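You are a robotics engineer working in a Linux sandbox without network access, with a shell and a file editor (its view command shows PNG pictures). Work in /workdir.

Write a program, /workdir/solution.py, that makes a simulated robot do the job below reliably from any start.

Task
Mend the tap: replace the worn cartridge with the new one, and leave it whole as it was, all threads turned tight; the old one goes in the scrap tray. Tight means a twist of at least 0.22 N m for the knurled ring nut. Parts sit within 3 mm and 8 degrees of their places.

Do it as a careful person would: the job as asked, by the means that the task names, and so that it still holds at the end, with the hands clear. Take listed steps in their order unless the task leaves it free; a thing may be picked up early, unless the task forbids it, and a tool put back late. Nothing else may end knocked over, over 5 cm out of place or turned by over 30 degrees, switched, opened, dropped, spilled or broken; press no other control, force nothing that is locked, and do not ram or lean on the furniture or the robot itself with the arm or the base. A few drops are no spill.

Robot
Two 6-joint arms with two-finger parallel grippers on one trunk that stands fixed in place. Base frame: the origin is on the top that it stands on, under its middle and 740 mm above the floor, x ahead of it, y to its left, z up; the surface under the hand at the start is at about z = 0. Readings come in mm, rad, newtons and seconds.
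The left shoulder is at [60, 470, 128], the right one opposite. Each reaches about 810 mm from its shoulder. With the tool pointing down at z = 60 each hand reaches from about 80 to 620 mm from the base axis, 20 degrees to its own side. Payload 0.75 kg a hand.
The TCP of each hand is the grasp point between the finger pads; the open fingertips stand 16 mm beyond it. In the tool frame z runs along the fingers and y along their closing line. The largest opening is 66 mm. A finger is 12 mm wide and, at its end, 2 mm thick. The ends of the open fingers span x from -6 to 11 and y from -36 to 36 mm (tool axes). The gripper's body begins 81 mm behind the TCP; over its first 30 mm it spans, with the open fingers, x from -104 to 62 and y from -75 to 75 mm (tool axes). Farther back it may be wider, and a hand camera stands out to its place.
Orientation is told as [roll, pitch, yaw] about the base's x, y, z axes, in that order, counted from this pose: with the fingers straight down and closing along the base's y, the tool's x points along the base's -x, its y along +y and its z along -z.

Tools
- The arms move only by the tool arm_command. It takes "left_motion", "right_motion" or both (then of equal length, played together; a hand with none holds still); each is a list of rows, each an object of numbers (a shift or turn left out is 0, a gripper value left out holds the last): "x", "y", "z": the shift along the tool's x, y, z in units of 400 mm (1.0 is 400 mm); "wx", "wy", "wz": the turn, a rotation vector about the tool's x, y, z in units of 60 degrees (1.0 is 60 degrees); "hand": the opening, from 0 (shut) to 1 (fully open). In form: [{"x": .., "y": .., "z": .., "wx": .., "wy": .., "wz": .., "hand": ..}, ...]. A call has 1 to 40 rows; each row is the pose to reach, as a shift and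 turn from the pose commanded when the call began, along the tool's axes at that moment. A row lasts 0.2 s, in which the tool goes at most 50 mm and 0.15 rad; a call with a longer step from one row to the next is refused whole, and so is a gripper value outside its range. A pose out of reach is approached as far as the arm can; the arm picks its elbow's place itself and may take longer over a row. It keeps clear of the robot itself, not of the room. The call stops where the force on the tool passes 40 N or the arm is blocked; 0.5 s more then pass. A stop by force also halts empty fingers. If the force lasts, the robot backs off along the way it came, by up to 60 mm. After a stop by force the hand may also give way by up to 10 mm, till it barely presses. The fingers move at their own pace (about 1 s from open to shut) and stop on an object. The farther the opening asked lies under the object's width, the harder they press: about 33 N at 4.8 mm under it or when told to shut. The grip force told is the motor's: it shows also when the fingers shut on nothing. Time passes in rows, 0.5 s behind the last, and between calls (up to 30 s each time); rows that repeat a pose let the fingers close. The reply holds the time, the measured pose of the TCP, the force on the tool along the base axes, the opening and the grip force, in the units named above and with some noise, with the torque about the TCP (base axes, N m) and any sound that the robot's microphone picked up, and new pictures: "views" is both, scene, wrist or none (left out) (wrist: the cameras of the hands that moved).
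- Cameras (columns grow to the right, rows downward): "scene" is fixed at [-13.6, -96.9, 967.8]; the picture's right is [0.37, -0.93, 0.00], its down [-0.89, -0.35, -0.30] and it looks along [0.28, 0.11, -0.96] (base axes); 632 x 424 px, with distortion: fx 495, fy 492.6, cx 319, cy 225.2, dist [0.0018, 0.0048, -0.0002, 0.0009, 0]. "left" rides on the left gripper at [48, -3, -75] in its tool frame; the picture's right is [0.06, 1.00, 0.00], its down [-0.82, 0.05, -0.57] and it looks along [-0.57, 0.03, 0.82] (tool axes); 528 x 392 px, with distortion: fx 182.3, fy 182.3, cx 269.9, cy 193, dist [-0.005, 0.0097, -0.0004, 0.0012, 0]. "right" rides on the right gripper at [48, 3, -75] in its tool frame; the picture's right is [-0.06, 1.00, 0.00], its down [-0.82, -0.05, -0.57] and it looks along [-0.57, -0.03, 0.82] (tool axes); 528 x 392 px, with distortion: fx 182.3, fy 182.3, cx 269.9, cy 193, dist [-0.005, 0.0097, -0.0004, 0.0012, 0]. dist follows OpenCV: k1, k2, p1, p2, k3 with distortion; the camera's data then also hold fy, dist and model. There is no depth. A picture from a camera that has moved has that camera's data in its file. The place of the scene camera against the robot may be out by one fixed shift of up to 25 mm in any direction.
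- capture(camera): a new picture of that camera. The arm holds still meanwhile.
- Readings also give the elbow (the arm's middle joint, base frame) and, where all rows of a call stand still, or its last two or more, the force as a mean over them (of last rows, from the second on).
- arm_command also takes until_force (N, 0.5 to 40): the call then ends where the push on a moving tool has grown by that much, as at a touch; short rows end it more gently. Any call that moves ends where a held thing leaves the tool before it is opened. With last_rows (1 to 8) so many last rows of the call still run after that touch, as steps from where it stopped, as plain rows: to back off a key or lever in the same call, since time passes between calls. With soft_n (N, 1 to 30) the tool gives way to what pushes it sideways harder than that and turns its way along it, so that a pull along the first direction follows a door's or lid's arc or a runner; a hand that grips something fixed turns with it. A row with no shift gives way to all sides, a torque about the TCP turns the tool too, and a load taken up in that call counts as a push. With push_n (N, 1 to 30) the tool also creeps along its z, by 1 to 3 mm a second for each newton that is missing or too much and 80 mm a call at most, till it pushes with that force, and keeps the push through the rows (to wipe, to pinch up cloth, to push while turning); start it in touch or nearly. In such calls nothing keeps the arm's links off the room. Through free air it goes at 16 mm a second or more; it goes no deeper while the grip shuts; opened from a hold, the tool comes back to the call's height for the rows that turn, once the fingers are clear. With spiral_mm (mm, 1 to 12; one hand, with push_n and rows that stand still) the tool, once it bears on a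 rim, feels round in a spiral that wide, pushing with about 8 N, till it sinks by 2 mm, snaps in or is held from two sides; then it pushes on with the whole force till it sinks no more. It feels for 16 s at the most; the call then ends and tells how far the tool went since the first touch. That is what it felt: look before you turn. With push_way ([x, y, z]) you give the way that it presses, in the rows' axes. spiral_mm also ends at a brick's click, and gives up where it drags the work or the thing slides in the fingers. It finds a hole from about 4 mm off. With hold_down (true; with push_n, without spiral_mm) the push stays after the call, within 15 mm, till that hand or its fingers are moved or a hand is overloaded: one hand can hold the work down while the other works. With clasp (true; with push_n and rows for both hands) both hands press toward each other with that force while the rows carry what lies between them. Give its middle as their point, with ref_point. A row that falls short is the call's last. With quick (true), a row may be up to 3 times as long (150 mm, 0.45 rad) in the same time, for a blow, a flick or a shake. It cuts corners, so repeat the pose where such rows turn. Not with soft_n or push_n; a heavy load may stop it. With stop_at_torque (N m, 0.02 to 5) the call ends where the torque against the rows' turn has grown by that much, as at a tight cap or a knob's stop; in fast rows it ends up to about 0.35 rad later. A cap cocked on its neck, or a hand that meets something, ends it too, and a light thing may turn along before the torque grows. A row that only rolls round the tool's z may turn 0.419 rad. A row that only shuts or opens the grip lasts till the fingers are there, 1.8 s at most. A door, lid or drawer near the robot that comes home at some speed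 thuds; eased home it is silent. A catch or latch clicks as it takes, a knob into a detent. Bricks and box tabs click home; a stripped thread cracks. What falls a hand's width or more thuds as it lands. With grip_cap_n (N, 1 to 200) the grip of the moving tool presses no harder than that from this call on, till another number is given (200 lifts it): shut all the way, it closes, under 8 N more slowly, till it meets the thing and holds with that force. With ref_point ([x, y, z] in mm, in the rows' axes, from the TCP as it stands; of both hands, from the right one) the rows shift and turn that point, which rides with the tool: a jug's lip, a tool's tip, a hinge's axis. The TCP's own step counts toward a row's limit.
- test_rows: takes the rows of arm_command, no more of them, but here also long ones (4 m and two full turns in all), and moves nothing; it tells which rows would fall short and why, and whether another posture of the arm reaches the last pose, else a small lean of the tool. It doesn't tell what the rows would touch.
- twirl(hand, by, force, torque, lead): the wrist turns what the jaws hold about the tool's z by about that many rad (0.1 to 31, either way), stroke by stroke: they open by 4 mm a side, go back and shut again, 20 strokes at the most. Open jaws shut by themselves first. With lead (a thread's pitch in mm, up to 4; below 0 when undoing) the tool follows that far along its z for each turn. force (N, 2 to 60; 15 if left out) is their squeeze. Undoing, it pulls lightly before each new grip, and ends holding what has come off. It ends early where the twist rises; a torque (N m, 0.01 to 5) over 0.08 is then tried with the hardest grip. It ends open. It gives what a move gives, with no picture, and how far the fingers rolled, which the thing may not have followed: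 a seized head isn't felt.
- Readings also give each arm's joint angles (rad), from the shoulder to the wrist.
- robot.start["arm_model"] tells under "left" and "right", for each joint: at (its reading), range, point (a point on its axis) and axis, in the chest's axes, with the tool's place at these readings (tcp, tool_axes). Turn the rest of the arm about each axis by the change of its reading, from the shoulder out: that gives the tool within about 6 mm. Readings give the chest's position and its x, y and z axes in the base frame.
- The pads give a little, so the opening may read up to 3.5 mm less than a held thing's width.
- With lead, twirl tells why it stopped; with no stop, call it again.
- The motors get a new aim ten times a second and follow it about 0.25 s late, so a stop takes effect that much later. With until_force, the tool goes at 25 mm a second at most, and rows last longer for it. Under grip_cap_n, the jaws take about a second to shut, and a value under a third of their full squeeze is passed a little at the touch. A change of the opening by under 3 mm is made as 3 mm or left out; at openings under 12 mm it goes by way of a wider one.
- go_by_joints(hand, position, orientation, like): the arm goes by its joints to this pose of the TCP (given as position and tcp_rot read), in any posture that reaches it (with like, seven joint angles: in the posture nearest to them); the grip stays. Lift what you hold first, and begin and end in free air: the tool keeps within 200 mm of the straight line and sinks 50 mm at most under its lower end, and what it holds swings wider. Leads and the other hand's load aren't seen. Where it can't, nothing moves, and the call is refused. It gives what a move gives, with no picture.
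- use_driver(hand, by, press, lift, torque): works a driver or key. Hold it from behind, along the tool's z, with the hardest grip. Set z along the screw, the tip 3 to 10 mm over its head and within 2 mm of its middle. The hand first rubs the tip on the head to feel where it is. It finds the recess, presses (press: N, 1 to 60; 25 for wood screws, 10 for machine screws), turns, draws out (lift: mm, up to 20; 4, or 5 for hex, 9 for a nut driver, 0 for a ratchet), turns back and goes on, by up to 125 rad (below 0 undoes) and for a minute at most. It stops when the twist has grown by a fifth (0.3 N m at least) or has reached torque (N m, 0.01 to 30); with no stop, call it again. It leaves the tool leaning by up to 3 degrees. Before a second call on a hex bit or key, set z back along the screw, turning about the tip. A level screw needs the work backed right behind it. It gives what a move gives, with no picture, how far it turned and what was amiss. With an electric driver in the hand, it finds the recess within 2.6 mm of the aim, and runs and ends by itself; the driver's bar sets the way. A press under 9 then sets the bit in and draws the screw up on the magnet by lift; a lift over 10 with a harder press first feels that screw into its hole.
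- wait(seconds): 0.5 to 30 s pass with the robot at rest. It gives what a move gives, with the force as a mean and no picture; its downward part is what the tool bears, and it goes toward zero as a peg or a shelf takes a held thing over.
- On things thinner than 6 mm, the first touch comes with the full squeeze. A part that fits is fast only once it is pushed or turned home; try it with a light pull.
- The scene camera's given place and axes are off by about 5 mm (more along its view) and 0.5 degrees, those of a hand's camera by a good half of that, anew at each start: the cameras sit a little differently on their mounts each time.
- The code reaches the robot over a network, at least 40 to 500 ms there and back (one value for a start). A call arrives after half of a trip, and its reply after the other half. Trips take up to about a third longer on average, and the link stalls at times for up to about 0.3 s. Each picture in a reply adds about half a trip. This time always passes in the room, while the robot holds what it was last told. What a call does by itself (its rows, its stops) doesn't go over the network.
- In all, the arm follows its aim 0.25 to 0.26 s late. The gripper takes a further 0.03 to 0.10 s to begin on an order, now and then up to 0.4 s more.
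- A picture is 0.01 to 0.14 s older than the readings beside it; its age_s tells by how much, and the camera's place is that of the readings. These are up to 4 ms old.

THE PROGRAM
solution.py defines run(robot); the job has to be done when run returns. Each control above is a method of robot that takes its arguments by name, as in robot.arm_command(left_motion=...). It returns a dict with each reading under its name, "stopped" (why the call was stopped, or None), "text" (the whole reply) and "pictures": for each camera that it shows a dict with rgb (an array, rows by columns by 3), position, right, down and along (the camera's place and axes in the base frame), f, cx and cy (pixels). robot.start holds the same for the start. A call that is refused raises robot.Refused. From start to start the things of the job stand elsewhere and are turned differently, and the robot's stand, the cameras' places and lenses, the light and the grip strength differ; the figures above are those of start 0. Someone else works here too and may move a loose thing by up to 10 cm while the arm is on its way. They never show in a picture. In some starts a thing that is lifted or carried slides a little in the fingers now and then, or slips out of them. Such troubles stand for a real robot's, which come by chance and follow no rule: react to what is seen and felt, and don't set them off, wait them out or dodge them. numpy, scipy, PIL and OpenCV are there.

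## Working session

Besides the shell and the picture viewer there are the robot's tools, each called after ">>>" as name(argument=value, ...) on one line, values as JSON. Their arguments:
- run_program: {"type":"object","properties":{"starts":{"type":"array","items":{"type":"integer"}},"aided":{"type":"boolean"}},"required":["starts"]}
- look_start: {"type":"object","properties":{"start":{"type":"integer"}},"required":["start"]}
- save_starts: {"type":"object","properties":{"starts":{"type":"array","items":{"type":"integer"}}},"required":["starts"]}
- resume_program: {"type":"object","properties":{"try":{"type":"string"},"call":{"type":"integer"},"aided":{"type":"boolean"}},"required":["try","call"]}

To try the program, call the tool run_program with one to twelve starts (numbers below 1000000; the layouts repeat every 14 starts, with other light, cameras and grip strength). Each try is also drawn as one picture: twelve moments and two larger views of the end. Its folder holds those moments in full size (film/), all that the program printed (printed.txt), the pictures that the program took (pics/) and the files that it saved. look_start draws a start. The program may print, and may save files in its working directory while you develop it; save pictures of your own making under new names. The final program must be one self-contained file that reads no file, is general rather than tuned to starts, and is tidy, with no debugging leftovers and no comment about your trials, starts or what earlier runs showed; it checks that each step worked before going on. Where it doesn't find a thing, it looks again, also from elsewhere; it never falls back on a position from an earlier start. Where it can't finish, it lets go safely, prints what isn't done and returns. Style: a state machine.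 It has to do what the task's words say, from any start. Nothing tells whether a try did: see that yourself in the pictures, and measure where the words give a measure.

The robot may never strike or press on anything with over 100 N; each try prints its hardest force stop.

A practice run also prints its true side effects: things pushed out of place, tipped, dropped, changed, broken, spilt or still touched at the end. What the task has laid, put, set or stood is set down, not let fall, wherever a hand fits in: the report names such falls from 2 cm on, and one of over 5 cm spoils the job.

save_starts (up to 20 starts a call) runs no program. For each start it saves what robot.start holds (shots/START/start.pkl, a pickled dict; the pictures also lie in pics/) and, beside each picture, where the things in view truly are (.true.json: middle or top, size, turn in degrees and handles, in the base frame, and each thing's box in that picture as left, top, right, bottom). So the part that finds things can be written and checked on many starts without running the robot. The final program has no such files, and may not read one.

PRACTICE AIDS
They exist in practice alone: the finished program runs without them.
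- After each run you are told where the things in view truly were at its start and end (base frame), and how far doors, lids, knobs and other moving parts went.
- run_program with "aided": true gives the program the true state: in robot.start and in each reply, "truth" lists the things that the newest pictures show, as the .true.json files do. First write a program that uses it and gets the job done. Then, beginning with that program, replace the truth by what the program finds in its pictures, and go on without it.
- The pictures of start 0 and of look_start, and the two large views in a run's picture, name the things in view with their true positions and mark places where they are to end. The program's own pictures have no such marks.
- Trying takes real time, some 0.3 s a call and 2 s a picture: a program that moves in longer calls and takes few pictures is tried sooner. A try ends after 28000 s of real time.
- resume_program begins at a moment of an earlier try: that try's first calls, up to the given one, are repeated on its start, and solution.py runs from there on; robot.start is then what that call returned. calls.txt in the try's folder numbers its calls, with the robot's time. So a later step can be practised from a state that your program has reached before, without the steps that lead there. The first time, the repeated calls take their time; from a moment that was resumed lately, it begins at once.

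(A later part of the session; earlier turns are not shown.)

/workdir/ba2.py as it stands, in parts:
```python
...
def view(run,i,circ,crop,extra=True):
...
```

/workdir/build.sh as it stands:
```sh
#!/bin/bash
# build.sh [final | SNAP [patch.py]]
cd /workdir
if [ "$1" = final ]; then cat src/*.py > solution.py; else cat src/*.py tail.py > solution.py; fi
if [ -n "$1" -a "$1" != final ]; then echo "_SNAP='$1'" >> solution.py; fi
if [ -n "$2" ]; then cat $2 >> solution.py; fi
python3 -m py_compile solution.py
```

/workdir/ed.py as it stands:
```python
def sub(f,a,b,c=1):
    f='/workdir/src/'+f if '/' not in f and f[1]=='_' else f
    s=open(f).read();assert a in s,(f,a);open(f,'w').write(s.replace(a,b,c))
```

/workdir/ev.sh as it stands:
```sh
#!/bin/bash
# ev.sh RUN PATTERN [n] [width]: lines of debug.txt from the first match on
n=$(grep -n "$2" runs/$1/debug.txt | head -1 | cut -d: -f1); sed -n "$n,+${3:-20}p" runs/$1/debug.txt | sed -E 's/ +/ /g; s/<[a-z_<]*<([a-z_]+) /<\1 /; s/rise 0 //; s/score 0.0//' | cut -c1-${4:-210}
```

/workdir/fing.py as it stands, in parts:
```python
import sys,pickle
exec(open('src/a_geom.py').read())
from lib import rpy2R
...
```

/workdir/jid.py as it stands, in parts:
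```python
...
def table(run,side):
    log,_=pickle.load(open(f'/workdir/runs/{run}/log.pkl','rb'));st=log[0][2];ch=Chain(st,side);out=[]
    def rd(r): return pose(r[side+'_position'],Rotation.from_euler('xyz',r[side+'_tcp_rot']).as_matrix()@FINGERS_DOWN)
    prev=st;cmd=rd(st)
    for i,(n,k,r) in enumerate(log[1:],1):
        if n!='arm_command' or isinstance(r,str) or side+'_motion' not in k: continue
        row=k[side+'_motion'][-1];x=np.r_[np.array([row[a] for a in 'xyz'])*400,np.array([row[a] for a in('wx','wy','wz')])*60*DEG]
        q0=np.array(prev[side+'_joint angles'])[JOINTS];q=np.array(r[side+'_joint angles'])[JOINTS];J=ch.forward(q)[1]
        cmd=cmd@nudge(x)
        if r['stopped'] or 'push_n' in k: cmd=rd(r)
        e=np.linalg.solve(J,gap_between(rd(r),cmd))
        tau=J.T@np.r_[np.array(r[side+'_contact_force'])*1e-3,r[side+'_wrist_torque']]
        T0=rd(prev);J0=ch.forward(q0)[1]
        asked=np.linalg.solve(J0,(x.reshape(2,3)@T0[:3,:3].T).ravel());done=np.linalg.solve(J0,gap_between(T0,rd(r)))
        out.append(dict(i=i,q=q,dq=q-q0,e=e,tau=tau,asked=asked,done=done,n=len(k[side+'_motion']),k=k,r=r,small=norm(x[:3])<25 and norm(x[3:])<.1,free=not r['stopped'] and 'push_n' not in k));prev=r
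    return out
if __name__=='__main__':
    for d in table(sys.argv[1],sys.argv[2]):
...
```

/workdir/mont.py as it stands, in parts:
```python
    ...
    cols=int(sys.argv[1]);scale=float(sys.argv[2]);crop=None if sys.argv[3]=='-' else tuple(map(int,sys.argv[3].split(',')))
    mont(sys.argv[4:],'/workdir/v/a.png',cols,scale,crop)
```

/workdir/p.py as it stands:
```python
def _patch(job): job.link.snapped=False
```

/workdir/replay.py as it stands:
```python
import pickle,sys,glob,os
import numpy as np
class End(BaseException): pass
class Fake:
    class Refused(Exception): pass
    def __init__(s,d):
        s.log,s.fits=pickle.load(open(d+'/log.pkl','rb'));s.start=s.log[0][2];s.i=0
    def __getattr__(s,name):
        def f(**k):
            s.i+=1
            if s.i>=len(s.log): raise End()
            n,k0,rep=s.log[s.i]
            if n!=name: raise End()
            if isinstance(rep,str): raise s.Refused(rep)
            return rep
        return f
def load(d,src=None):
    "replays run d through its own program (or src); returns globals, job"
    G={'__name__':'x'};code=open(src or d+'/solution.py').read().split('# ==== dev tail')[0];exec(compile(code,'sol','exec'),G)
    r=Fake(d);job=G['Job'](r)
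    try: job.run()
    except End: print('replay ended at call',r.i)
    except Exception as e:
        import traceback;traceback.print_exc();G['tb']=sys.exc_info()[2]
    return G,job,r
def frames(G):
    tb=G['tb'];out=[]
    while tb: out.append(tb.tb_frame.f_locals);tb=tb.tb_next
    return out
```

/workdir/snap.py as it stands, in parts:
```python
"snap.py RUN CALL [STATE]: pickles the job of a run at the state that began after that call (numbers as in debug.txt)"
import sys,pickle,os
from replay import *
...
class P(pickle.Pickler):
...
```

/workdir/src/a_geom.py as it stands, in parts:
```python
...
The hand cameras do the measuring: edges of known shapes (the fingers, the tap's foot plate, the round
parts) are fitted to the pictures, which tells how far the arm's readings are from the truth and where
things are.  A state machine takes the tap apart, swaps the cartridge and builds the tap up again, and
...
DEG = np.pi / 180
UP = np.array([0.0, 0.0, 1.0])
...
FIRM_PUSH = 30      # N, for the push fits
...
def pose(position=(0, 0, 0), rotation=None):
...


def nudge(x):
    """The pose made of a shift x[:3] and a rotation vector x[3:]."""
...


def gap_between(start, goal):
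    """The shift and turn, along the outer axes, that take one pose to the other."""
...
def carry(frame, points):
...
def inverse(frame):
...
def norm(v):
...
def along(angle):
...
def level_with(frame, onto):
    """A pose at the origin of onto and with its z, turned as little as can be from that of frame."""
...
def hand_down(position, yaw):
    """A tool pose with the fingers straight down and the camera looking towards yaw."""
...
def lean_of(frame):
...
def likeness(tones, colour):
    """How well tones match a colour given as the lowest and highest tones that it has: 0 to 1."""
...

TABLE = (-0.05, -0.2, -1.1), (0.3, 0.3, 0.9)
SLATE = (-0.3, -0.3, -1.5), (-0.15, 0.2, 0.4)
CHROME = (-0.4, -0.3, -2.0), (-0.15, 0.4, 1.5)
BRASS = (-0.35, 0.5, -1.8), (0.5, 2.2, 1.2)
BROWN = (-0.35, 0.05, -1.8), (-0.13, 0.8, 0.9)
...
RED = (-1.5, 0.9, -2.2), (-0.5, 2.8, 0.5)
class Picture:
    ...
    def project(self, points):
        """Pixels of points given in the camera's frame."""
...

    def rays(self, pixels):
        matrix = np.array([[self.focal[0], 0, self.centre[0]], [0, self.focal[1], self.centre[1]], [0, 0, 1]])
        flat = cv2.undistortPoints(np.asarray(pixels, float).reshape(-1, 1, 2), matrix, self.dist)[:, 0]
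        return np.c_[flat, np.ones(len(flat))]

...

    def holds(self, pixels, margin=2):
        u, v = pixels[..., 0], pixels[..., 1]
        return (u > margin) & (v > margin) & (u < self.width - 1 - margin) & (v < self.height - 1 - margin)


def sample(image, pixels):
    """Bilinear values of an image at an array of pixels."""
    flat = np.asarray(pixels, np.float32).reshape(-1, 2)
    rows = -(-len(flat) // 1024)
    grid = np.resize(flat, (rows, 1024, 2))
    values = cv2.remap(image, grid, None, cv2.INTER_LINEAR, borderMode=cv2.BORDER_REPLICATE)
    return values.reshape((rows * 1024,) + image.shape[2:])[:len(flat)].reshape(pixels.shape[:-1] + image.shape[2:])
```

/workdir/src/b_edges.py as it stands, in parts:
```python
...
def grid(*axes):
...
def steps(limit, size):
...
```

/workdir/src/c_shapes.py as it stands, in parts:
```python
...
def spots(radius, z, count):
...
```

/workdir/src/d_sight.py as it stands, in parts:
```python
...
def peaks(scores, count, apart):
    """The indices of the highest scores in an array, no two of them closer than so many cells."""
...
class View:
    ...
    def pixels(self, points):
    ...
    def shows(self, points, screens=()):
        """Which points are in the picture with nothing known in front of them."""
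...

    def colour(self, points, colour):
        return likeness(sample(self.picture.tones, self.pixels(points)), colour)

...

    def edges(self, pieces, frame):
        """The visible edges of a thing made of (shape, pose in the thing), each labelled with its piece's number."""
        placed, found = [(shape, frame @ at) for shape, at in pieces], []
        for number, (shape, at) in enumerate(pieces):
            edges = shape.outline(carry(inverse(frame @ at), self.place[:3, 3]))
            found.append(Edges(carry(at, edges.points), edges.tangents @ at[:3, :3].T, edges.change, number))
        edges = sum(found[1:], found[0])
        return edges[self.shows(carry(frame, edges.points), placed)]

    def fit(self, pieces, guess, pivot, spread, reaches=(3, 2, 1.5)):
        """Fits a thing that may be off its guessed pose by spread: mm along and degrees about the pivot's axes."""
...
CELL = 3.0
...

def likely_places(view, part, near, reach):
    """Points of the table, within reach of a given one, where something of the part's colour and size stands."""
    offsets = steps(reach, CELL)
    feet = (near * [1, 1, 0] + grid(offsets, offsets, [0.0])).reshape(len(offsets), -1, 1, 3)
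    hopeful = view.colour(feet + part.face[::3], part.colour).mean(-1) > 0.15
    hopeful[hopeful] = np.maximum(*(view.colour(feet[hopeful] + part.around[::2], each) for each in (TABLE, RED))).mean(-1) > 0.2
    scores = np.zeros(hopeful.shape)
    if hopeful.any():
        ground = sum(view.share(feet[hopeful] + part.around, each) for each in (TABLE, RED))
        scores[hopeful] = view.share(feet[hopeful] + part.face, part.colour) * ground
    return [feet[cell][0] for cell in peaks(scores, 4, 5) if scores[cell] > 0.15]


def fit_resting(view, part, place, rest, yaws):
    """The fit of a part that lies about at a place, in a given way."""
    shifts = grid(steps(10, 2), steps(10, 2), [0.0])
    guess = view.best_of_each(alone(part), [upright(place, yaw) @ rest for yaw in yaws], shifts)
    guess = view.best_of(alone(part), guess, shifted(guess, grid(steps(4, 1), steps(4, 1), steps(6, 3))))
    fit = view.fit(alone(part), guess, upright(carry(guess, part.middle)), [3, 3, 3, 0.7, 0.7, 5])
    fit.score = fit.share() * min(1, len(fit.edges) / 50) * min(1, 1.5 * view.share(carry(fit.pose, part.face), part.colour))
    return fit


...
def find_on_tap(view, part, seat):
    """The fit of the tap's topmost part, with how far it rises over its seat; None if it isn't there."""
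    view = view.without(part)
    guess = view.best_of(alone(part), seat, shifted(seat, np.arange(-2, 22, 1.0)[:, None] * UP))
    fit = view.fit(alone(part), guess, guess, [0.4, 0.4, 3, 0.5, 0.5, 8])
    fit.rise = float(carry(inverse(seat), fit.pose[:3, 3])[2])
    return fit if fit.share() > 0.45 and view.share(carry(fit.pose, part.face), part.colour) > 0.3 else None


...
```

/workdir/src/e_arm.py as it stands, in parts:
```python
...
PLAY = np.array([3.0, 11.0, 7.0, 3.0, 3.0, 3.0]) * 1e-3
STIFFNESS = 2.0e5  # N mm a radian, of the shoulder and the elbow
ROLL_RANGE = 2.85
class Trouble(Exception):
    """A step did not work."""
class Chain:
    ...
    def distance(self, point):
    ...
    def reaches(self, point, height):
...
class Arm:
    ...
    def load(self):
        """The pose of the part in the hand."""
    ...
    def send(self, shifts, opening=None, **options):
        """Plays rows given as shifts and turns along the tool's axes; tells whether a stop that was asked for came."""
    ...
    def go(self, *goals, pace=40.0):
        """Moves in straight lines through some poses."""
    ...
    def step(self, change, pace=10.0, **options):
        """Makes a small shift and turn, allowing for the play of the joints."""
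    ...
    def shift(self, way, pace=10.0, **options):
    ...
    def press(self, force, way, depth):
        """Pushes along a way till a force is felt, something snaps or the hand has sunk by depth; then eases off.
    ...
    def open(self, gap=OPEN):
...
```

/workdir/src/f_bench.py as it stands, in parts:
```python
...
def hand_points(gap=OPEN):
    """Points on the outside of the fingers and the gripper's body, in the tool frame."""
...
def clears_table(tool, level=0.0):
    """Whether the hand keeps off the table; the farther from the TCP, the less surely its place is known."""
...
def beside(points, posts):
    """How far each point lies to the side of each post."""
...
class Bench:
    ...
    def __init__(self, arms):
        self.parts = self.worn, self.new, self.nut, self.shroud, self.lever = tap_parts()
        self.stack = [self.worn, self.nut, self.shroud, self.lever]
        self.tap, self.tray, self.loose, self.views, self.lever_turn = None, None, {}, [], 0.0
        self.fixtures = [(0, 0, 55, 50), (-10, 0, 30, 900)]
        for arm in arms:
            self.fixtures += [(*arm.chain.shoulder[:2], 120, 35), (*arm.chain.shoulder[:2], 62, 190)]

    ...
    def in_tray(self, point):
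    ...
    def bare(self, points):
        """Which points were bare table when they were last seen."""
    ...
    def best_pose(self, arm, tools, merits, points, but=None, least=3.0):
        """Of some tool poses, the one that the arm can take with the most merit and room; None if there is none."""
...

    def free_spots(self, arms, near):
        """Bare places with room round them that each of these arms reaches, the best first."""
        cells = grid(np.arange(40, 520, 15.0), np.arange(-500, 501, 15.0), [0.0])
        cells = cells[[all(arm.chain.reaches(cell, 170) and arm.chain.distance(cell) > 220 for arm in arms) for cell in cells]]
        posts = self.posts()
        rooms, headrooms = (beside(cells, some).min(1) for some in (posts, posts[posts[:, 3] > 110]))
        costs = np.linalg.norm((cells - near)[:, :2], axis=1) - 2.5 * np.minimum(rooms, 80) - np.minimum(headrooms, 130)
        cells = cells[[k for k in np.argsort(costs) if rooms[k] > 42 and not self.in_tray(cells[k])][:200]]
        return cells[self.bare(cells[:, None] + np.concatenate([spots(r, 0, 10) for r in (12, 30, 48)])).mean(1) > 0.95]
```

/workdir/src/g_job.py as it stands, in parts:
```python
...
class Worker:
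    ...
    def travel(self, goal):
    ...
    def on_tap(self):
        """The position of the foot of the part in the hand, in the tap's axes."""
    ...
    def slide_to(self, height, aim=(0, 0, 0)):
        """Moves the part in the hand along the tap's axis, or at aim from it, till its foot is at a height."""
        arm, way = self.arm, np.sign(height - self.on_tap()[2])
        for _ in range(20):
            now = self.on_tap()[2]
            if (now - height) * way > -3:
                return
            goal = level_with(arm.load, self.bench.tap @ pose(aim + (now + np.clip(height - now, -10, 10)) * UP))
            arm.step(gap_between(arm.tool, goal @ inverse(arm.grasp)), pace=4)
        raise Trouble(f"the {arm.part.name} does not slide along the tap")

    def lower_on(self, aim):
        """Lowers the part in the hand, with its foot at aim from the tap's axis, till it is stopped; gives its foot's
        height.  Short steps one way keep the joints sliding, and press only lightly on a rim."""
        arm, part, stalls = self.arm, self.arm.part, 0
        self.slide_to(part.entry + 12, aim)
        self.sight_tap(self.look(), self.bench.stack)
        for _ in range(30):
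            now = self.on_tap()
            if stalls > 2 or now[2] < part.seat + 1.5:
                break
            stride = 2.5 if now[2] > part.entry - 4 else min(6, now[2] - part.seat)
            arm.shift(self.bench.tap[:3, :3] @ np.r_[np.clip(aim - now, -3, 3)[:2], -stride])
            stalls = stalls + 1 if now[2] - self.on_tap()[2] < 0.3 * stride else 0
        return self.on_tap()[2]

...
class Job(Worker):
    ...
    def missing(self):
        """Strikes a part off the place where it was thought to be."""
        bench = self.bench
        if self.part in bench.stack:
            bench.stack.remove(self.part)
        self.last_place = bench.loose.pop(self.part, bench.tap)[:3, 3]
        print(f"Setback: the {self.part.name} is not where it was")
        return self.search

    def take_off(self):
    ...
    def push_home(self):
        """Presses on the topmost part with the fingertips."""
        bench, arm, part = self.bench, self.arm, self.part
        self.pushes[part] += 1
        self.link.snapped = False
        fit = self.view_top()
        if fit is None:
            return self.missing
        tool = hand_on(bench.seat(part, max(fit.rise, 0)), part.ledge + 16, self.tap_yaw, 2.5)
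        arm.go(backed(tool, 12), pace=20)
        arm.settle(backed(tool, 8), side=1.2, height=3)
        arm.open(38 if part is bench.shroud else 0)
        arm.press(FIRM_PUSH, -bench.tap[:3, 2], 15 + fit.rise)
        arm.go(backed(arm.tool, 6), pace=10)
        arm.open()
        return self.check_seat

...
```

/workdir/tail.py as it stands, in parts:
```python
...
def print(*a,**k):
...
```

```bash
cd /workdir; ls -d runs/022*; grep -v "^ *sight\|go<\|open<\|look<" runs/022*/debug.txt | sed -E 's/ +/ /g; s/<[a-z_<]*<([a-z_]+) /<\1 /; s/rise 0 //; s/score 0.0//;s/\| \[[^]]*\] -?[0-9]+//' | cut -c1-150
```

```text
runs/022_start0
===== 524 s put_on shroud
 find_held ['shroud'] [ 0.2 0. 27.8] lean [ 1. -0.2] yaw 79.4 share [0.89] 54 
293 531.7 step<put_on l 2 [ 0.3 -4.1 12. ] 0  part@tap [ -0.4 -0.2 152.3] [0.7 0.2] F [ 3.5 -8.8 2.3] Tz -0.01 gap 55.2 
294 532.9 step<slide_to<lower_on<<genexpr><put_on l 3 [ 0. 0.8 11.2] 0  part@tap [ -1.8 -0.7 137.6] [0.5 0.2] F [ 4.4 -11.7 1.5] Tz 0.0 gap 55.2 
295 534.6 step<slide_to<lower_on<<genexpr><put_on l 6 [-0.9 1.1 23.9] 0  part@tap [ -1.7 -1.1 124.9] [ 0.2 -0. ] F [-0.1 -2. 3.2] Tz -0.02 gap 55.2 
 find_held ['shroud'] [ 1.2 -0. 27.4] lean [ 0.1 -0.3] yaw 79.3 share [0.89] 54 
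297 536.5 step<shift<lower_on<<genexpr><put_on l 1 [-3. 2.6 2.4] 0  part@tap [ -0.5 -0.5 120.2] [1.2 0.1] F [-1.9 4.2 0.6] Tz 0.02 gap 55.2 
298 537.2 step<shift<lower_on<<genexpr><put_on l 1 [1.6 0.1 6.6] 0  part@tap [ -0.2 -0.4 115.5] [1.3 0.1] F [ 0.4 -1.3 3.9] Tz 0.02 gap 55.2 
299 538.0 step<shift<lower_on<<genexpr><put_on l 1 [-0. 0.4 4.7] 0  part@tap [ -0.4 0.1 110.3] [1.3 0.1] F [-0.2 -1.9 3.3] Tz 0.01 gap 55.2 
300 538.7 step<shift<lower_on<<genexpr><put_on l 1 [ 0.1 -1.1 5.2] 0  part@tap [ -1.4 -0.3 105.1] [1.3 0.1] F [ 0.6 -1.9 3.1] Tz -0.01 gap 55.2 
301 539.7 step<shift<lower_on<<genexpr><put_on l 2 [ 0.6 -0.5 10.1] 0  part@tap [-1.3 -0.3 96.6] [1.8 0.2] F [-0.6 -0.5 3.2] Tz 0.0 gap 55.2 
302 540.5 step<shift<lower_on<<genexpr><put_on l 1 [-1.1 0.3 8.5] 0  part@tap [-1.1 -0.3 87.2] [2.4 0.5] F [0.7 0.9 2.6] Tz 0.0 gap 55.2 
303 541.3 step<shift<lower_on<<genexpr><put_on l 1 [-1.1 0.5 9.4] 0  part@tap [-1. -0.1 80.9] [2.6 0.6] F [0.3 0.9 4.3] Tz 0.01 gap 55.2 
304 542.0 step<shift<lower_on<<genexpr><put_on l 1 [-1.1 0.1 3.1] 0  part@tap [-1.1 -0.1 79.7] [2.7 0.6] F [-2.1 4.9 8.4] Tz 0.0 gap 55.2 
305 542.8 step<shift<lower_on<<genexpr><put_on l 1 [-4.6 1.5 -2.5] 0  part@tap [-0.8 0.2 79. ] [2.8 0.6] F [-3.9 14.8 7.1] Tz 0.02 gap 55.2 
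306 544.2 press<put_on l 4 [ 2.4 -0.7 9.8] 0  part@tap [-0.7 0.3 78.6] [2.8 0.6] F [-5. 15. 17.4] Tz -0.04 gap 55.2 
307 545.5 press<put_on l 4 [ 2.3 -0.7 10.2] 0  part@tap [-1. 0.1 77.3] [3.1 0.7] F [-5.3 15.3 24.1] Tz -0.06 gap 55.2 heard: snap
308 546.9 press<put_on l 4 [ -4.2 1.3 -18.5] 0  part@tap [-0.9 -0. 77.4] [3.1 0.7] F [-4.6 14.4 8.3] Tz -0.07 gap 55.2 
===== 550 s choose shroud
===== 550 s check_seat shroud
 find_on_tap ['shroud'] [217.8 51.4 78.1] lean [-0.2 0. ] yaw -89.9 share [0.86] 70 rise -0.62 
 find_on_tap ['shroud'] [217.8 51.5 78.4] lean [-0.2 0. ] yaw -89.9 share [0.9] 71 rise -0.25 
===== it sits -0.2 mm over its seat and has snapped in
===== 552 s choose shroud
===== 552 s fetch lever
 find_part ['lever'] [356.4 112.7 0.8] lean [-0. -0.2] yaw -89.4 share [0.8] 162 score 0.8
318 560.7 step<fetch l 1 [0.5 2.7 7. ] 0  F [ 0.5 -1.3 3.6] Tz -0.07 gap 66.0 
319 562.3 close_on<fetch l 1 [0. 0. 0.] 0  F [-3.5 4.2 3.3] Tz -0.03 gap 41.2 
 find_held ['lever'] [ 2. -0.1 18.6] lean [-0.1 0.2] yaw 179.0 share [0.86] 132 
===== 564 s deliver lever
===== 564 s put_on lever
 find_held ['lever'] [ 2.1 -0.1 18.3] lean [-0.2 0.1] yaw 179.2 share [0.88] 131 
325 572.0 step<put_on l 2 [ 0.3 2.8 19.3] 0  part@tap [ 0.7 1.3 153.7] [-0.2 -0.1] F [-1.8 2.1 -1.5] Tz 0.02 gap 41.2 
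 find_held ['lever'] [ 2. 0.1 18.4] lean [-0.2 -0.1] yaw 179.2 share [0.85] 133 
327 573.8 step<shift<lower_on<<genexpr><put_on l 1 [ 0.4 -3.4 -6.9] 0  part@tap [ 1.3 0.5 149.4] [-0.4 0.1] F [ 4. -11.2 1.7] Tz -0.01 gap 41.2 
328 574.5 step<shift<lower_on<<genexpr><put_on l 1 [ 0.2 -0. 2.5] 0  part@tap [ 1. 0.6 147. ] [-0.6 -0. ] F [ 5.1 -11.3 0.9] Tz -0.04 gap 41.2 
329 575.3 step<shift<lower_on<<genexpr><put_on l 1 [ 0.8 -0.5 2.5] 0  part@tap [ 0.7 0.1 143.4] [-0.8 -0.1] F [ 4.9 -11.8 1.4] Tz 0.05 gap 41.2 
330 576.1 step<shift<lower_on<<genexpr><put_on l 1 [1.1 0.3 3.6] 0  part@tap [ -0.2 -0.7 141. ] [-0.8 -0.1] F [ 4.3 -11.6 0.7] Tz 0.0 gap 41.2 
331 577.0 step<shift<lower_on<<genexpr><put_on l 2 [ 0.3 2.3 12.2] 0  part@tap [ -0.3 -0.2 138.9] [-1. -0.2] F [ 1.9 -2.7 1.6] Tz 0.0 gap 41.2 
332 577.8 step<shift<lower_on<<genexpr><put_on l 1 [0.1 0.2 3.6] 0  part@tap [ 0.4 0.1 136.2] [-1.3 -0.3] F [ 1.7 -3.8 2.4] Tz -0.03 gap 41.2 
333 578.5 step<shift<lower_on<<genexpr><put_on l 1 [ 0.5 -0. 2.6] 0  part@tap [ 0.2 0.3 133.6] [-1.3 -0.4] F [ 1. -3.9 2.8] Tz -0.03 gap 41.2 
334 579.3 step<shift<lower_on<<genexpr><put_on l 1 [ 0. -0.8 7.6] 0  part@tap [ 0.4 0.3 128.1] [-1.6 -0.5] F [ 1. -3.3 3.3] Tz 0.0 gap 41.2 
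335 580.0 step<shift<lower_on<<genexpr><put_on l 1 [ 0.1 -0.3 4.8] 0  part@tap [ 0.3 0.4 125.8] [-1.8 -0.5] F [ 2.7 -7. 11.1] Tz 0.01 gap 41.2 
336 580.8 step<shift<lower_on<<genexpr><put_on l 1 [ 0.2 -0.7 -0.2] 0  part@tap [ 0.7 0.5 125.8] [-2. -0.6] F [ 1.6 -5. 11.7] Tz -0.04 gap 41.2 
337 581.6 step<shift<lower_on<<genexpr><put_on l 1 [ 0.6 -0.9 -6.5] 0  part@tap [ 0.5 0.3 125.8] [-2.3 -0.7] F [ 3.9 -9.4 7.7] Tz -0.05 gap 41.2 
338 582.3 step<shift<lower_on<<genexpr><put_on l 1 [ 0.3 -0.3 1.1] 0  part@tap [ 0.4 0.3 125.8] [-2.5 -0.7] F [ 4. -8.6 8.4] Tz -0.03 gap 41.2 
339 583.7 press<put_on l 4 [ 2.9 -0.9 10. ] 0  part@tap [ 0.4 0.4 125.6] [-2.9 -1. ] F [ 1.6 -2.1 10.6] Tz -0.01 gap 41.2 
340 585.0 press<put_on l 4 [ 3.1 -0.9 10.2] 0  part@tap [ 0.3 0.5 125.3] [-3.1 -1. ] F [ 3.4 -7.6 22.3] Tz 0.03 gap 41.2 
341 586.4 press<put_on l 4 [ 3.1 -1. 10.2] 0  part@tap [ -1.1 0.4 117.9] [-2.1 -0.7] F [ 3.7 -4.4 22.7] Tz -0.01 gap 41.2 
342 587.8 press<put_on l 4 [ -7.8 2.5 -23. ] 0  part@tap [ -1. 0.2 118. ] [-2.4 -0.9] F [ 3.6 -5.1 5.7] Tz -0.07 gap 41.2 
===== 592 s choose lever
===== 592 s check_seat lever
 find_on_tap ['lever'] [217.4 51.2 125.8] lean [-0.2 -0.2] yaw -89.2 share [0.88] 162 rise 1.06 
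 find_on_tap ['lever'] [217.4 51.1 125.7] lean [-0.3 -0.3] yaw -89.1 share [0.86] 163 rise 0.33 
===== it sits 0.3 mm over its seat
===== 594 s push_home lever
 find_on_tap ['lever'] [217.7 51.1 125.2] lean [-0.1 -0.2] yaw -89.1 share [0.9] 162 rise 0.33 
 find_on_tap ['lever'] [217.7 51.1 125.2] lean [-0.2 -0.2] yaw -89.1 share [0.9] 162 rise 0.22 
351 597.5 step<push_home l 1 [0.5 4.2 4.8] 0  tcp@tap [ 3. -1. 173.3] [-0.2 -0.2] F [ 0.9 -0.6 4.1] Tz 0.02 gap 66.0 
353 600.4 press<push_home l 4 [ 1.6 -0.3 10.1] 0  tcp@tap [ 1.9 -0.9 164.9] [-1.2 -0.5] F [-0.6 2.4 5.4] Tz 0.01 gap 0.0 
354 601.8 press<push_home l 4 [-0.2 0.3 7.4] 0  tcp@tap [ 2.2 -0.7 164.7] [-0.8 -0.4] F [-0.2 -2.4 16.9] Tz 0.0 gap 0.0 
355 603.1 press<push_home l 4 [ 1.7 -0.4 10.2] 0  tcp@tap [ 1.5 -1.1 163.5] [-0.7 -0.4] F [-0.2 -0.6 24.8] Tz 0.02 gap 0.0 heard: snap
356 604.5 press<push_home l 4 [ -2.6 0.5 -19. ] 0  tcp@tap [ 1.5 -1.2 163.6] [-0.7 -0.4] F [-1.7 4.2 5.9] Tz 0.02 gap 0.0 
===== 607 s check_seat lever
 find_on_tap ['lever'] [217.5 51.6 123.9] lean [-0.1 -0.5] yaw -89.0 share [0.85] 163 rise -0.53 
 find_on_tap ['lever'] [217.5 51.6 124. ] lean [-0.2 -0.6] yaw -89.0 share [0.85] 163 rise -0.47 
===== it sits -0.5 mm over its seat and has snapped in
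===== 610 s choose lever
===== The tap is mended.
===== cpu 3
```

```bash
cd /workdir; python3 - <<'EOF'
from ed import sub
g='src/g_job.py'
sub(g,'''            stride = 2.5 if now[2] > part.entry - 4 else min(6, now[2] - part.seat)
            arm.shift(self.bench.tap[:3, :3] @ np.r_[np.clip(aim - now, -3, 3)[:2], -stride])
''','''            guided = now[2] < part.entry - 4
            stride = min(6, now[2] - part.seat) if guided else 2.5
            goal = tap @ pose(now + np.clip(aim - now, -3, 3) * [1, 1, 0] * (not guided) - stride * UP)
            goal = level_with(arm.load, goal) if lean_of(inverse(tap) @ arm.load) > 0.9 * DEG else pose(goal[:3, 3], arm.load[:3, :3])
            arm.step(gap_between(arm.tool, goal @ inverse(arm.grasp)))
''')
sub(g,'''            now = self.on_tap()
            if stalls''','''            now, tap = self.on_tap(), self.bench.tap
            if stalls''')
sub('src/e_arm.py','STIFFNESS = 2.0e5','STIFFNESS = 2.6e5')
sub(g,'arm.press(FIRM_PUSH, -bench.tap[:3, 2], 15 + fit.rise)','arm.press(FIRM_PUSH + 1.5 * self.pushes[part], -bench.tap[:3, 2], 15 + fit.rise)')
s=open('src/a_geom.py').read()
a=s.index('    def rays(');b=s.index('    def holds(')
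open('src/a_geom.py','w').write(s[:a]+s[b:])
EOF
grep -n "rays\|on_level" src/*.py; ./build.sh; cat > st.sh <<'EOF'
#!/bin/bash
# st.sh RUN [from line pattern]: the states of a run in brief
grep "=====" runs/$1/debug.txt | grep -v " choose \| deliver " | sed -E 's/===== +//; s/ s  / /; s/ cartridge//; s/ring //' | tr '\n' ';' | cut -c${2:-1}-; echo
EOF
chmod +x st.sh
```

```text
(no output)
```

>>> run_program(starts=[1,2,3,5,6,7], aided=true)

```text
start 1: the program ran to its end; ended at 36 s after 14 calls; force stops 0; side effects: none; picture: runs/023_start1/film.png
truly, at the start (base frame, mm): new cartridge middle [130.0, -47.0, 31.0], turned 175.0 degrees; chrome shroud middle [165.0, 100.0, 99.0], turned -90.0 degrees; tap lever middle [165.0, 68.0, 137.0], turned -90.0 degrees; scrap tray top [122.0, -197.0, 4.0], turned -130.0 degrees; mixer tap leaflet middle [412.0, -135.0, 133.0], turned -75.0 degrees; scrap tray middle [122.0, -197.0, 15.0], turned -130.0 degrees
truly, at the end (base frame, mm): new cartridge middle [130.0, -47.0, 31.0], turned 175.0 degrees; chrome shroud middle [165.0, 100.0, 99.0], turned -90.0 degrees; tap lever middle [165.0, 68.0, 137.0], turned -90.0 degrees; scrap tray top [122.0, -197.0, 4.0], turned -130.0 degrees; scrap tray middle [122.0, -197.0, 15.0], turned -130.0 degrees; mixer tap leaflet middle [412.0, -135.0, 133.0], turned -75.0 degrees
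Error None ['take_stock', '<genexpr>', 'f', 'find_part', 'likely_places', '<genexpr>', 'colour', 'sample'] 
cpu 5

start 2: the program ran to its end; ended at 335 s after 198 calls; force stops 0; side effects: mixer worn is still touched; picture: runs/023_start2/film.png
truly, at the start (base frame, mm): new cartridge middle [144.0, -79.0, 31.0], turned -3.0 degrees; chrome shroud middle [115.0, 50.0, 99.0], turned -90.0 degrees; tap lever middle [115.0, 18.0, 137.0], turned -90.0 degrees; scrap tray top [99.0, -200.0, 4.0], turned 100.0 degrees; mixer tap leaflet middle [359.0, -207.0, 133.0], turned -106.0 degrees; scrap tray middle [99.0, -200.0, 15.0], turned 100.0 degrees
truly, at the end (base frame, mm): new cartridge middle [144.0, -79.0, 31.0], turned -3.0 degrees; knurled ring nut middle [208.0, -43.0, 14.0], turned 83.0 degrees; chrome shroud middle [251.0, 27.0, 21.0], turned -106.0 degrees; tap lever middle [220.0, 153.0, 13.0], turned -60.0 degrees; worn cartridge middle [117.0, 49.0, 140.0], turned -90.0 degrees; scrap tray top [99.0, -200.0, 4.0], turned 100.0 degrees; mixer tap leaflet middle [359.0, -207.0, 133.0], turned -106.0 degrees; scrap tray middle [99.0, -200.0, 15.0], turned 100.0 degrees
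Error worn cartridge ['park', 'free_spots', 'bare', 'colour', 'sample'] 
cpu 9

start 3: the program ran to its end; ended at 574 s after 333 calls; force stops 0; side effects: none; picture: runs/023_start3/film.png
truly, at the start (base frame, mm): new cartridge middle [107.0, 11.0, 31.0], turned -174.0 degrees; chrome shroud middle [215.0, 50.0, 99.0], turned -90.0 degrees; tap lever middle [215.0, 18.0, 137.0], turned -90.0 degrees; scrap tray top [264.0, -124.0, 4.0], turned 57.0 degrees; scrap tray middle [264.0, -124.0, 15.0], turned 57.0 degrees; mixer tap leaflet middle [584.0, -137.0, 133.0], turned -100.0 degrees
truly, at the end (base frame, mm): chrome shroud middle [215.0, 50.0, 99.0], turned -84.0 degrees; tap lever middle [215.0, 18.0, 137.0], turned -90.0 degrees; worn cartridge middle [264.0, -122.0, 35.0], turned -29.0 degrees; scrap tray top [264.0, -124.0, 4.0], turned 57.0 degrees; scrap tray middle [264.0, -124.0, 15.0], turned 57.0 degrees
Setback: the new cartridge slipped in the fingers
The tap is mended.
cpu 20

start 5: the program ran to its end; ended at 753 s after 344 calls; force stops 0; side effects: none; picture: runs/023_start5/film.png
truly, at the start (base frame, mm): new cartridge middle [305.0, 24.0, 31.0], turned 59.0 degrees; chrome shroud middle [215.0, -50.0, 99.0], turned -90.0 degrees; tap lever middle [215.0, -82.0, 137.0], turned -90.0 degrees; scrap tray top [225.0, -400.0, 4.0], turned -90.0 degrees; scrap tray middle [225.0, -400.0, 15.0], turned -90.0 degrees; mixer tap leaflet middle [471.0, -168.0, 133.0], turned -89.0 degrees
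truly, at the end (base frame, mm): new cartridge middle [215.0, -49.0, 109.0], turned -91.0 degrees; knurled ring nut middle [302.0, -168.0, 14.0], turned 36.0 degrees; chrome shroud middle [120.0, 56.0, 21.0], turned 15.0 degrees; tap lever middle [100.0, -169.0, 13.0], turned -76.0 degrees; worn cartridge middle [221.0, -400.0, 35.0], turned 0.0 degrees; scrap tray top [225.0, -400.0, 4.0], turned -90.0 degrees; scrap tray middle [225.0, -400.0, 15.0], turned -90.0 degrees; mixer tap leaflet middle [471.0, -168.0, 133.0], turned -89.0 degrees
Setback: the ring nut is not where it was
Setback: the ring nut is not where it was
Setback: the ring nut is not where it was
Setback: the ring nut is not where it was
Setback: the ring nut is not where it was
Setback: the ring nut is not where it was
Setback: the ring nut is not where it was
Setback: the ring nut is not where it was
Setback: the ring nut is not where it was
Setback: the ring nut is not where it was
Setback: the ring nut is not where it was
Setback: the ring nut is not where it was
Setback: the ring nut is not where it was
Setback: the ring nut is not where it was
Setback: the ring nut is not where it was
Setback: the ring nut is not where it was
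Setback: the ring nut is not where it was
Setback: the ring nut is not where it was
Setback: the ring nut is not where it was
Setback: the ring nut is not where it was
Setback: the ring nut is not where it was
Setback: the ring nut is not where it was
Setback: the ring nut is not where it was
Setback: the ring nut is not where it was
Setback: the ring nut is not where it was
Setback: the ring nut is not where it was
Setback: the ring nut is not where it was
Setback: the ring nut is not where it was
Setback: the ring nut is not where it was
Setback: the ring nut is not where it was
Not done: these are not in their places: ring nut, shroud, lever.
cpu 39

start 6: the program ran to its end; ended at 544 s after 306 calls; force stops 0; side effects: none; picture: runs/023_start6/film.png
truly, at the start (base frame, mm): new cartridge middle [175.0, -190.0, 31.0], turned -55.0 degrees; chrome shroud middle [215.0, -50.0, 99.0], turned -90.0 degrees; tap lever middle [215.0, -82.0, 137.0], turned -90.0 degrees; scrap tray top [225.0, -400.0, 4.0], turned -90.0 degrees; scrap tray middle [225.0, -400.0, 15.0], turned -90.0 degrees; mixer tap leaflet middle [484.0, -307.0, 133.0], turned -87.0 degrees
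truly, at the end (base frame, mm): new cartridge middle [215.0, -50.0, 109.0], turned 7.0 degrees; chrome shroud middle [215.0, -50.0, 99.0], turned -94.0 degrees; tap lever middle [215.0, -82.0, 137.0], turned -90.0 degrees; worn cartridge middle [225.0, -401.0, 35.0], turned -93.0 degrees; scrap tray top [225.0, -400.0, 4.0], turned -90.0 degrees; scrap tray middle [225.0, -400.0, 15.0], turned -90.0 degrees; mixer tap leaflet middle [484.0, -307.0, 133.0], turned -87.0 degrees
The tap is mended.
cpu 17

start 7: the program ran to its end; ended at 37 s after 15 calls; force stops 0; side effects: none; picture: runs/023_start7/film.png
truly, at the start (base frame, mm): new cartridge middle [209.0, -262.0, 31.0], turned 65.0 degrees; chrome shroud middle [215.0, -50.0, 99.0], turned -90.0 degrees; tap lever middle [215.0, -82.0, 137.0], turned -90.0 degrees; scrap tray top [225.0, -400.0, 4.0], turned -90.0 degrees; scrap tray middle [225.0, -400.0, 15.0], turned -90.0 degrees; mixer tap leaflet middle [536.0, -167.0, 133.0], turned -90.0 degrees
truly, at the end (base frame, mm): new cartridge middle [209.0, -262.0, 31.0], turned 65.0 degrees; chrome shroud middle [215.0, -50.0, 99.0], turned -90.0 degrees; tap lever middle [215.0, -82.0, 137.0], turned -90.0 degrees; scrap tray top [225.0, -400.0, 4.0], turned -90.0 degrees; mixer tap leaflet middle [536.0, -167.0, 133.0], turned -90.0 degrees; scrap tray middle [225.0, -400.0, 15.0], turned -90.0 degrees
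Error None ['take_stock', '<genexpr>', 'f', 'find_part', 'likely_places', '<genexpr>', 'colour', 'sample'] 
cpu 5
```

```bash
cd /workdir; ./ev.sh 023_start5 "fetch ring" 22 190; ./st.sh 023_start3; ./st.sh 023_start6 | cut -c400-; ls runs/023_start5/pics | tail -3
```

```text
===== 293 s fetch ring nut
163 297.6 go<fetch r 18 [-46.3 29.5 2.3] -99 | [255. -98.6 166. ] 13 F [5.6 8.7 2. ] Tz 0.02 gap 66.0 
164 301.9 go<fetch r 18 [-27.8 -49.2 57.3] -97 | [ 286.4 -140.5 105.5] 110 F [4.4 6.6 0.2] Tz 0.03 gap 66.0 
165 305.3 go<fetch r 13 [ 37.9 -14.1 31.5] -72 | [ 308.5 -171.7 79.6] -176 F [-0.2 0.2 2. ] Tz 0.01 gap 66.0 
166 306.2 look<fetch r 1 [0. 0. 0.] 0 | [ 308.7 -172. 78.5] -176 F [-2.2 -1.9 1.5] Tz 0.04 gap 66.0 
 find_part ['ring nut'] None
===== 306 s missing ring nut
===== Setback: the ring nut is not where it was
===== 306 s search ring nut
167 310.8 go<search r 18 [ 2.4 -3.2 -15.1] 114 | [ 312. -170.7 91.3] 70 F [-3.5 -4.6 -1.2] Tz -0.01 gap 66.0 
168 312.9 go<search r 7 [ 2.7 10.1 -118.9] 18 | [ 312.5 -171.6 202.7] 50 F [ 0.9 0.7 -4.1] Tz 0.03 gap 66.0 
169 313.8 look<search r 1 [0. 0. 0.] 0 | [ 312.5 -171.3 203. ] 50 F [ 1.2 1.1 -3.9] Tz -0.02 gap 66.0 
 find_part ['ring nut'] [ 312.7 -170.9 -2.1] lean [-0.2 -0.3] yaw 0.0 share [0.83] 107 score 0.83
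===== 314 s choose ring nut
===== 314 s fetch ring nut
170 319.0 go<fetch r 18 [ -0.2 -13.9 129.8] -105 | [ 310.9 -172.7 80.1] 156 F [1.2 2.4 0.5] Tz 0.02 gap 66.0 
171 320.5 go<fetch r 4 [ 0.6 -1.2 4.1] -23 | [ 311. -172.8 76.7] 179 F [-4.5 -5.5 -0.1] Tz -0.02 gap 66.0 
172 321.4 look<fetch r 1 [0. 0. 0.] 0 | [ 311.1 -172.7 76.8] 180 F [-5.1 -4.5 -0.6] Tz 0.03 gap 66.0 
 find_part ['ring nut'] None
===== 321 s missing ring nut
===== Setback: the ring nut is not where it was
===== 321 s search ring nut
173 326.0 go<search r 18 [ 0.5 -3.1 -20.3] 117 | [ 313.8 -171.5 96. ] 63 F [-4.6 -4.4 -2.3] Tz 0.05 gap 66.0 
0 survey ;33 take_stock ;38 take_off lever;45 lift_off lever;49 park lever;65 take_off shroud;74 lift_off shroud;82 park shroud;97 unscrew nut;160 lift_off nut;165 park nut;179 take_off worn;193 lift_off worn;197 park worn;211 fetch worn;239 scrap worn;256 check_tray worn;256 fetch new;276 put_on new;Setback: the new slipped in the fingers;280 recover new;282 park new;300 fetch new;316 put_on new;342 check_seat new;it sits 0.1 mm over its seat;343 fetch nut;358 put_on nut;396 tighten nut;the nut took a twist of 0.47 N m;487 fetch shroud;499 put_on shroud;527 check_seat shroud;it sits -0.3 mm over its seat and has snapped in;529 fetch lever;541 put_on lever;569 check_seat lever;it sits -1.6 mm over its seat and has snapped in;The tap is mended.;cpu 20;

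;452 fetch shroud;464 put_on shroud;491 check_seat shroud;it sits -0.3 mm over its seat and has snapped in;493 fetch lever;508 put_on lever;534 check_seat lever;it sits -0.1 mm over its seat and has snapped in;The tap is mended.;cpu 17;

390_right.png
393_right.json
393_right.png
```

```bash
cd /workdir; cat > pic.py <<'EOF'
"pic.py RUN CALL [CALL..]: pictures of those calls (debug.txt numbers), with the fits' edge points -> v/a.png"
import sys,pickle,numpy as np,cv2
G={};exec(''.join(open(f'/workdir/src/{f}').read() for f in('a_geom.py','b_edges.py')),G)
def tile(run,call,scale=1.5,marks=True):
    log,fits=pickle.load(open(f'/workdir/runs/{run}/log.pkl','rb'))
    first=int([l for l in open(f'/workdir/runs/{run}/debug.txt') if l[:1].isdigit()][0].split()[0])
    rep=log[call-first+1][2];d=list(rep['pictures'].values())[0];P=G['Picture'](d)
    im=cv2.resize(np.array(d['rgb'],np.uint8)[:392,:528,::-1].copy(),None,fx=scale,fy=scale,interpolation=cv2.INTER_CUBIC)
    for n,name,pts,fr,good in fits:
        if n==call and marks and len(pts):
            for p,g in zip(P.project(G['carry'](fr,pts)),good): cv2.circle(im,tuple(int(v) for v in (p+.5)*scale),1,(0,255,255) if g else (255,0,255),-1)
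    cv2.putText(im,f'{run} {call}',(4,16),0,.5,(255,255,255));return im
if __name__=='__main__':
    ims=[];run=None
    for a in sys.argv[1:]:
        if '_' in a: run=a
        else: ims.append(tile(run,int(a),1.5 if len(sys.argv)<5 else 1.2))
    while len(ims)%2 and len(ims)>1: ims.append(ims[0]*0)
    cv2.imwrite('/workdir/v/a.png',np.vstack([np.hstack(ims[i:i+2]) for i in range(0,len(ims),2)]))
EOF
python3 pic.py 023_start5 166 169
```

```text
(no output)
```

View /workdir/v/a.png

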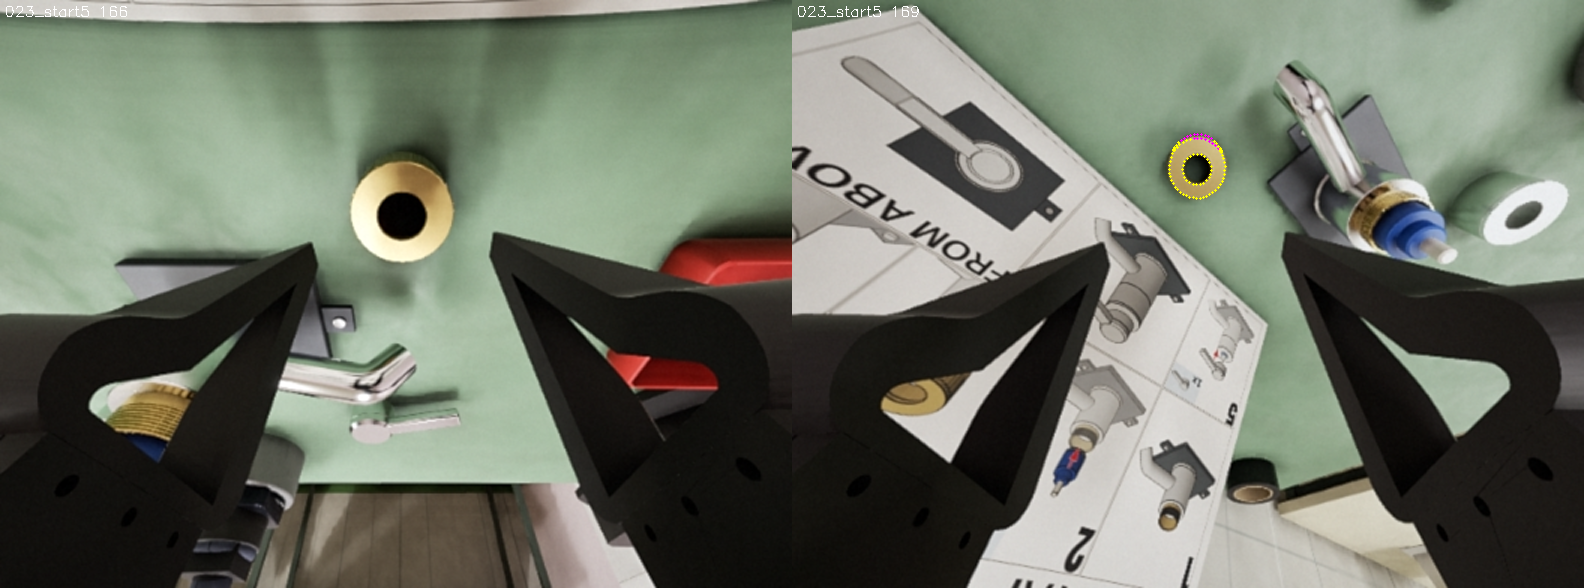

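```bash
cd /workdir; python3 - <<'EOF'
from ed import sub
import pickle,numpy as np
from pic import G
log,_=pickle.load(open('runs/023_start5/log.pkl','rb'));P=G['Picture'](log[166][2]['pictures']['right'])
print([P.tones[v,u].round(2) for u,v in((268,168),(245,150),(292,140),(268,122))])
sub('src/a_geom.py','rows = -(-len(flat) // 1024)','rows = len(flat) // 1024 + 1')
sub('src/a_geom.py','BRASS = (-0.35, 0.5, -1.8)','BRASS = (-0.35, 0.22, -1.8)')
d='src/d_sight.py'
s=open(d).read()
a=s.index('def likely_places(');b=s.index('def fit_resting(')
s=s[:a]+'''def likely_places(view, part, near, reach):
    """Points of the table, within reach of a given one, where something of the part's size stands, best of its colour."""
    offsets = steps(reach, CELL)
    feet = (near * [1, 1, 0] + grid(offsets, offsets, [0.0])).reshape(len(offsets), -1, 1, 3)
    hopeful = view.colour(feet + part.face[::3], TABLE, RED).mean(-1) < 0.7
    hopeful[hopeful] = view.colour(feet[hopeful] + part.around[::2], TABLE, RED).mean(-1) > 0.3
    scores = np.zeros(hopeful.shape)
    scores[hopeful] = view.looks_like(part, feet[hopeful] + part.face) * view.share(feet[hopeful] + part.around, TABLE, RED)
    return [feet[cell][0] for cell in peaks(scores, 4, 5) if scores[cell] > 0.15]


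'''+s[b:]
a=s.index('    def colour(');b=s.index('    def edges(')
s=s[:a]+'''    def colour(self, points, *colours):
        tones = sample(self.picture.tones, self.pixels(points))
        return np.max([likeness(tones, colour) for colour in colours], 0)

    def share(self, points, *colours):
        """The share of the visible points, along the last axis, that have such a colour; less if few are visible."""
        visible = self.shows(points)
        return (self.colour(points, *colours) * visible).sum(-1) / np.maximum(visible.sum(-1), 0.6 * visible.shape[-1])

    def looks_like(self, part, points):
        """How well points match a part's colour, 0 to 1.  Glare may bleach it, so all but the ground's counts half."""
        return (self.share(points, part.colour) + self.share(points, EVERY) - self.share(points, TABLE, RED)) / 2

'''+s[b:]
open(d,'w').write(s)
sub(d,'min(1, 1.5 * view.share(carry(fit.pose, part.face), part.colour))','min(1, 0.1 + 1.4 * view.looks_like(part, carry(fit.pose, part.face)))')
sub(d,'view.share(carry(fit.pose, part.face), part.colour) > 0.3','view.share(carry(fit.pose, part.face), part.colour) > 0.2')
sub('src/a_geom.py','TABLE = (-0.05','EVERY = (-9, -9, -9), (9, 9, 9)\nTABLE = (-0.05')
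f='src/f_bench.py'
s=open(f).read()
a=s.index('    def free_spots(')
s=s[:a]+'''    def free_spots(self, arms, near):
        """Bare places with room round them that each of these arms reaches, the best first.  What both of the
        robot's arms reach is kept free for handing things over."""
        cells = grid(np.arange(40, 520, 15.0), np.arange(-500, 501, 15.0), [0.0])
        cells = cells[[all(arm.chain.reaches(cell, 150) and arm.chain.distance(cell) > 220 for arm in arms) for cell in cells]]
        posts, shared = self.posts(), np.max([np.linalg.norm((cells - each)[:, :2], axis=1) for each in self.shoulders], 0)
        rooms, headrooms = (beside(cells, some).min(1) for some in (posts, posts[posts[:, 3] > 110]))
        costs = np.linalg.norm((cells - near)[:, :2], axis=1) - 2.5 * np.minimum(rooms, 80) - np.minimum(headrooms, 130)
        costs += np.clip(640 - shared, 0, 60) * 1.5 * (len(set(arms)) == 1)
        cells = cells[[k for k in np.argsort(costs) if rooms[k] > 36 and not self.in_tray(cells[k])][:200]]
        return cells[self.bare(cells[:, None] + np.concatenate([spots(r, 0, 10) for r in (12, 30, 45)])).mean(1) > 0.95]
'''
open(f,'w').write(s)
sub(f,'''        for arm in arms:
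            self.fixtures += [(*arm.chain.shoulder[:2], 120, 35), (*arm.chain.shoulder[:2], 62, 190)]''','''        self.shoulders = [arm.chain.shoulder for arm in arms]
        for x, y, _ in self.shoulders:
            self.fixtures += [(x, y, 120, 35), (x, y, 62, 190)]''')
g='src/g_job.py'
sub(g,'''        print(f"Setback: the {self.part.name} is not where it was")
        return self.search
''','''        raise Trouble(f"the {self.part.name} is not where it was")
''')
EOF
cat > drop.py <<'EOF'
# dev: lets each part fall once, leaning, then lets the job stand it up again; stops when all stand
def _patch(job):
    rng=np.random.default_rng(SEED);bench=job.bench;todo=[p for p in bench.parts if p.name.split()[0] in PARTS and p in bench.loose]
    real_choose,real_deliver=job.choose,job.deliver;state={'dropped':set()}
    def choose():
        nxt=real_choose()
        if nxt==job.search: return nxt
        for p in todo:
            if p not in state['dropped'] or bench.loose[p][2,2]<0.9 or p not in state:
                job.part=p;return job.fetch
    def deliver():
        p,arm=job.part,job.arm
        if p in state['dropped']:
            if -arm.grasp[2,2]>0.97: state[p]=1
            return job.park
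        state['dropped'].add(p)
        spot=[c for c in bench.free_spots([arm],np.array([300,-200*np.sign(-arm.chain.shoulder[1]),0.]))][0]
        lean=rng.uniform(*LEAN)*DEG;h=rng.uniform(*HEIGHT)
        for k in range(60):
            tool=hand_down(spot+h*UP,rng.uniform(-3,3))@nudge(np.r_[0,0,0,lean*along(rng.uniform(0,6.3))])
            if bench.best_pose(arm,[tool],[0],hand_points(),least=15) is not None and clears_table(tool): break
        job.travel(tool);job.last_place=spot;arm.open();arm.send([np.zeros(6)]*8);arm.go(pose(40*UP)@arm.tool)
        return job.choose
    job.choose,job.deliver=choose,deliver
EOF
python3 lint.py; grep -B1 "s  fetch new" runs/023_start6/debug.txt | head -1 | cut -c1-60;  grep -B4 "s  fetch new" runs/023_start6/debug.txt | cut -c1-60
```

```text
[array([-0.09,  0.14,  0.46], dtype=float32), array([-0.11,  0.06,  0.49], dtype=float32), array([-0.01,  0.53,  0.09], dtype=float32), array([-0.01,  0.73, -0.26], dtype=float32)]
undefined self in top
undefined part in top
1824 lines; longest 139
=====    230 s  choose worn cartridge
=====    229 s  check_tray worn cartridge
133 229.6 look<look<check_tray r 1 [0. 0. 0.] 0  | [ 228.1 -
       find_part ['worn cartridge'] [ 228.9 -405.6    4.1] l
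=====    230 s  choose worn cartridge
=====    230 s  fetch new cartridge
```

```bash
cd /workdir; python3 snap.py 023_start6 133 fetch; (echo "SEED=1;PARTS='new ring shroud lever';LEAN=(35,50);HEIGHT=(70,130)"; cat drop.py) > p.py; ./build.sh 023_start6_133 p.py
```

```text
snap 023_start6_133    230 s  fetch new cartridge
```

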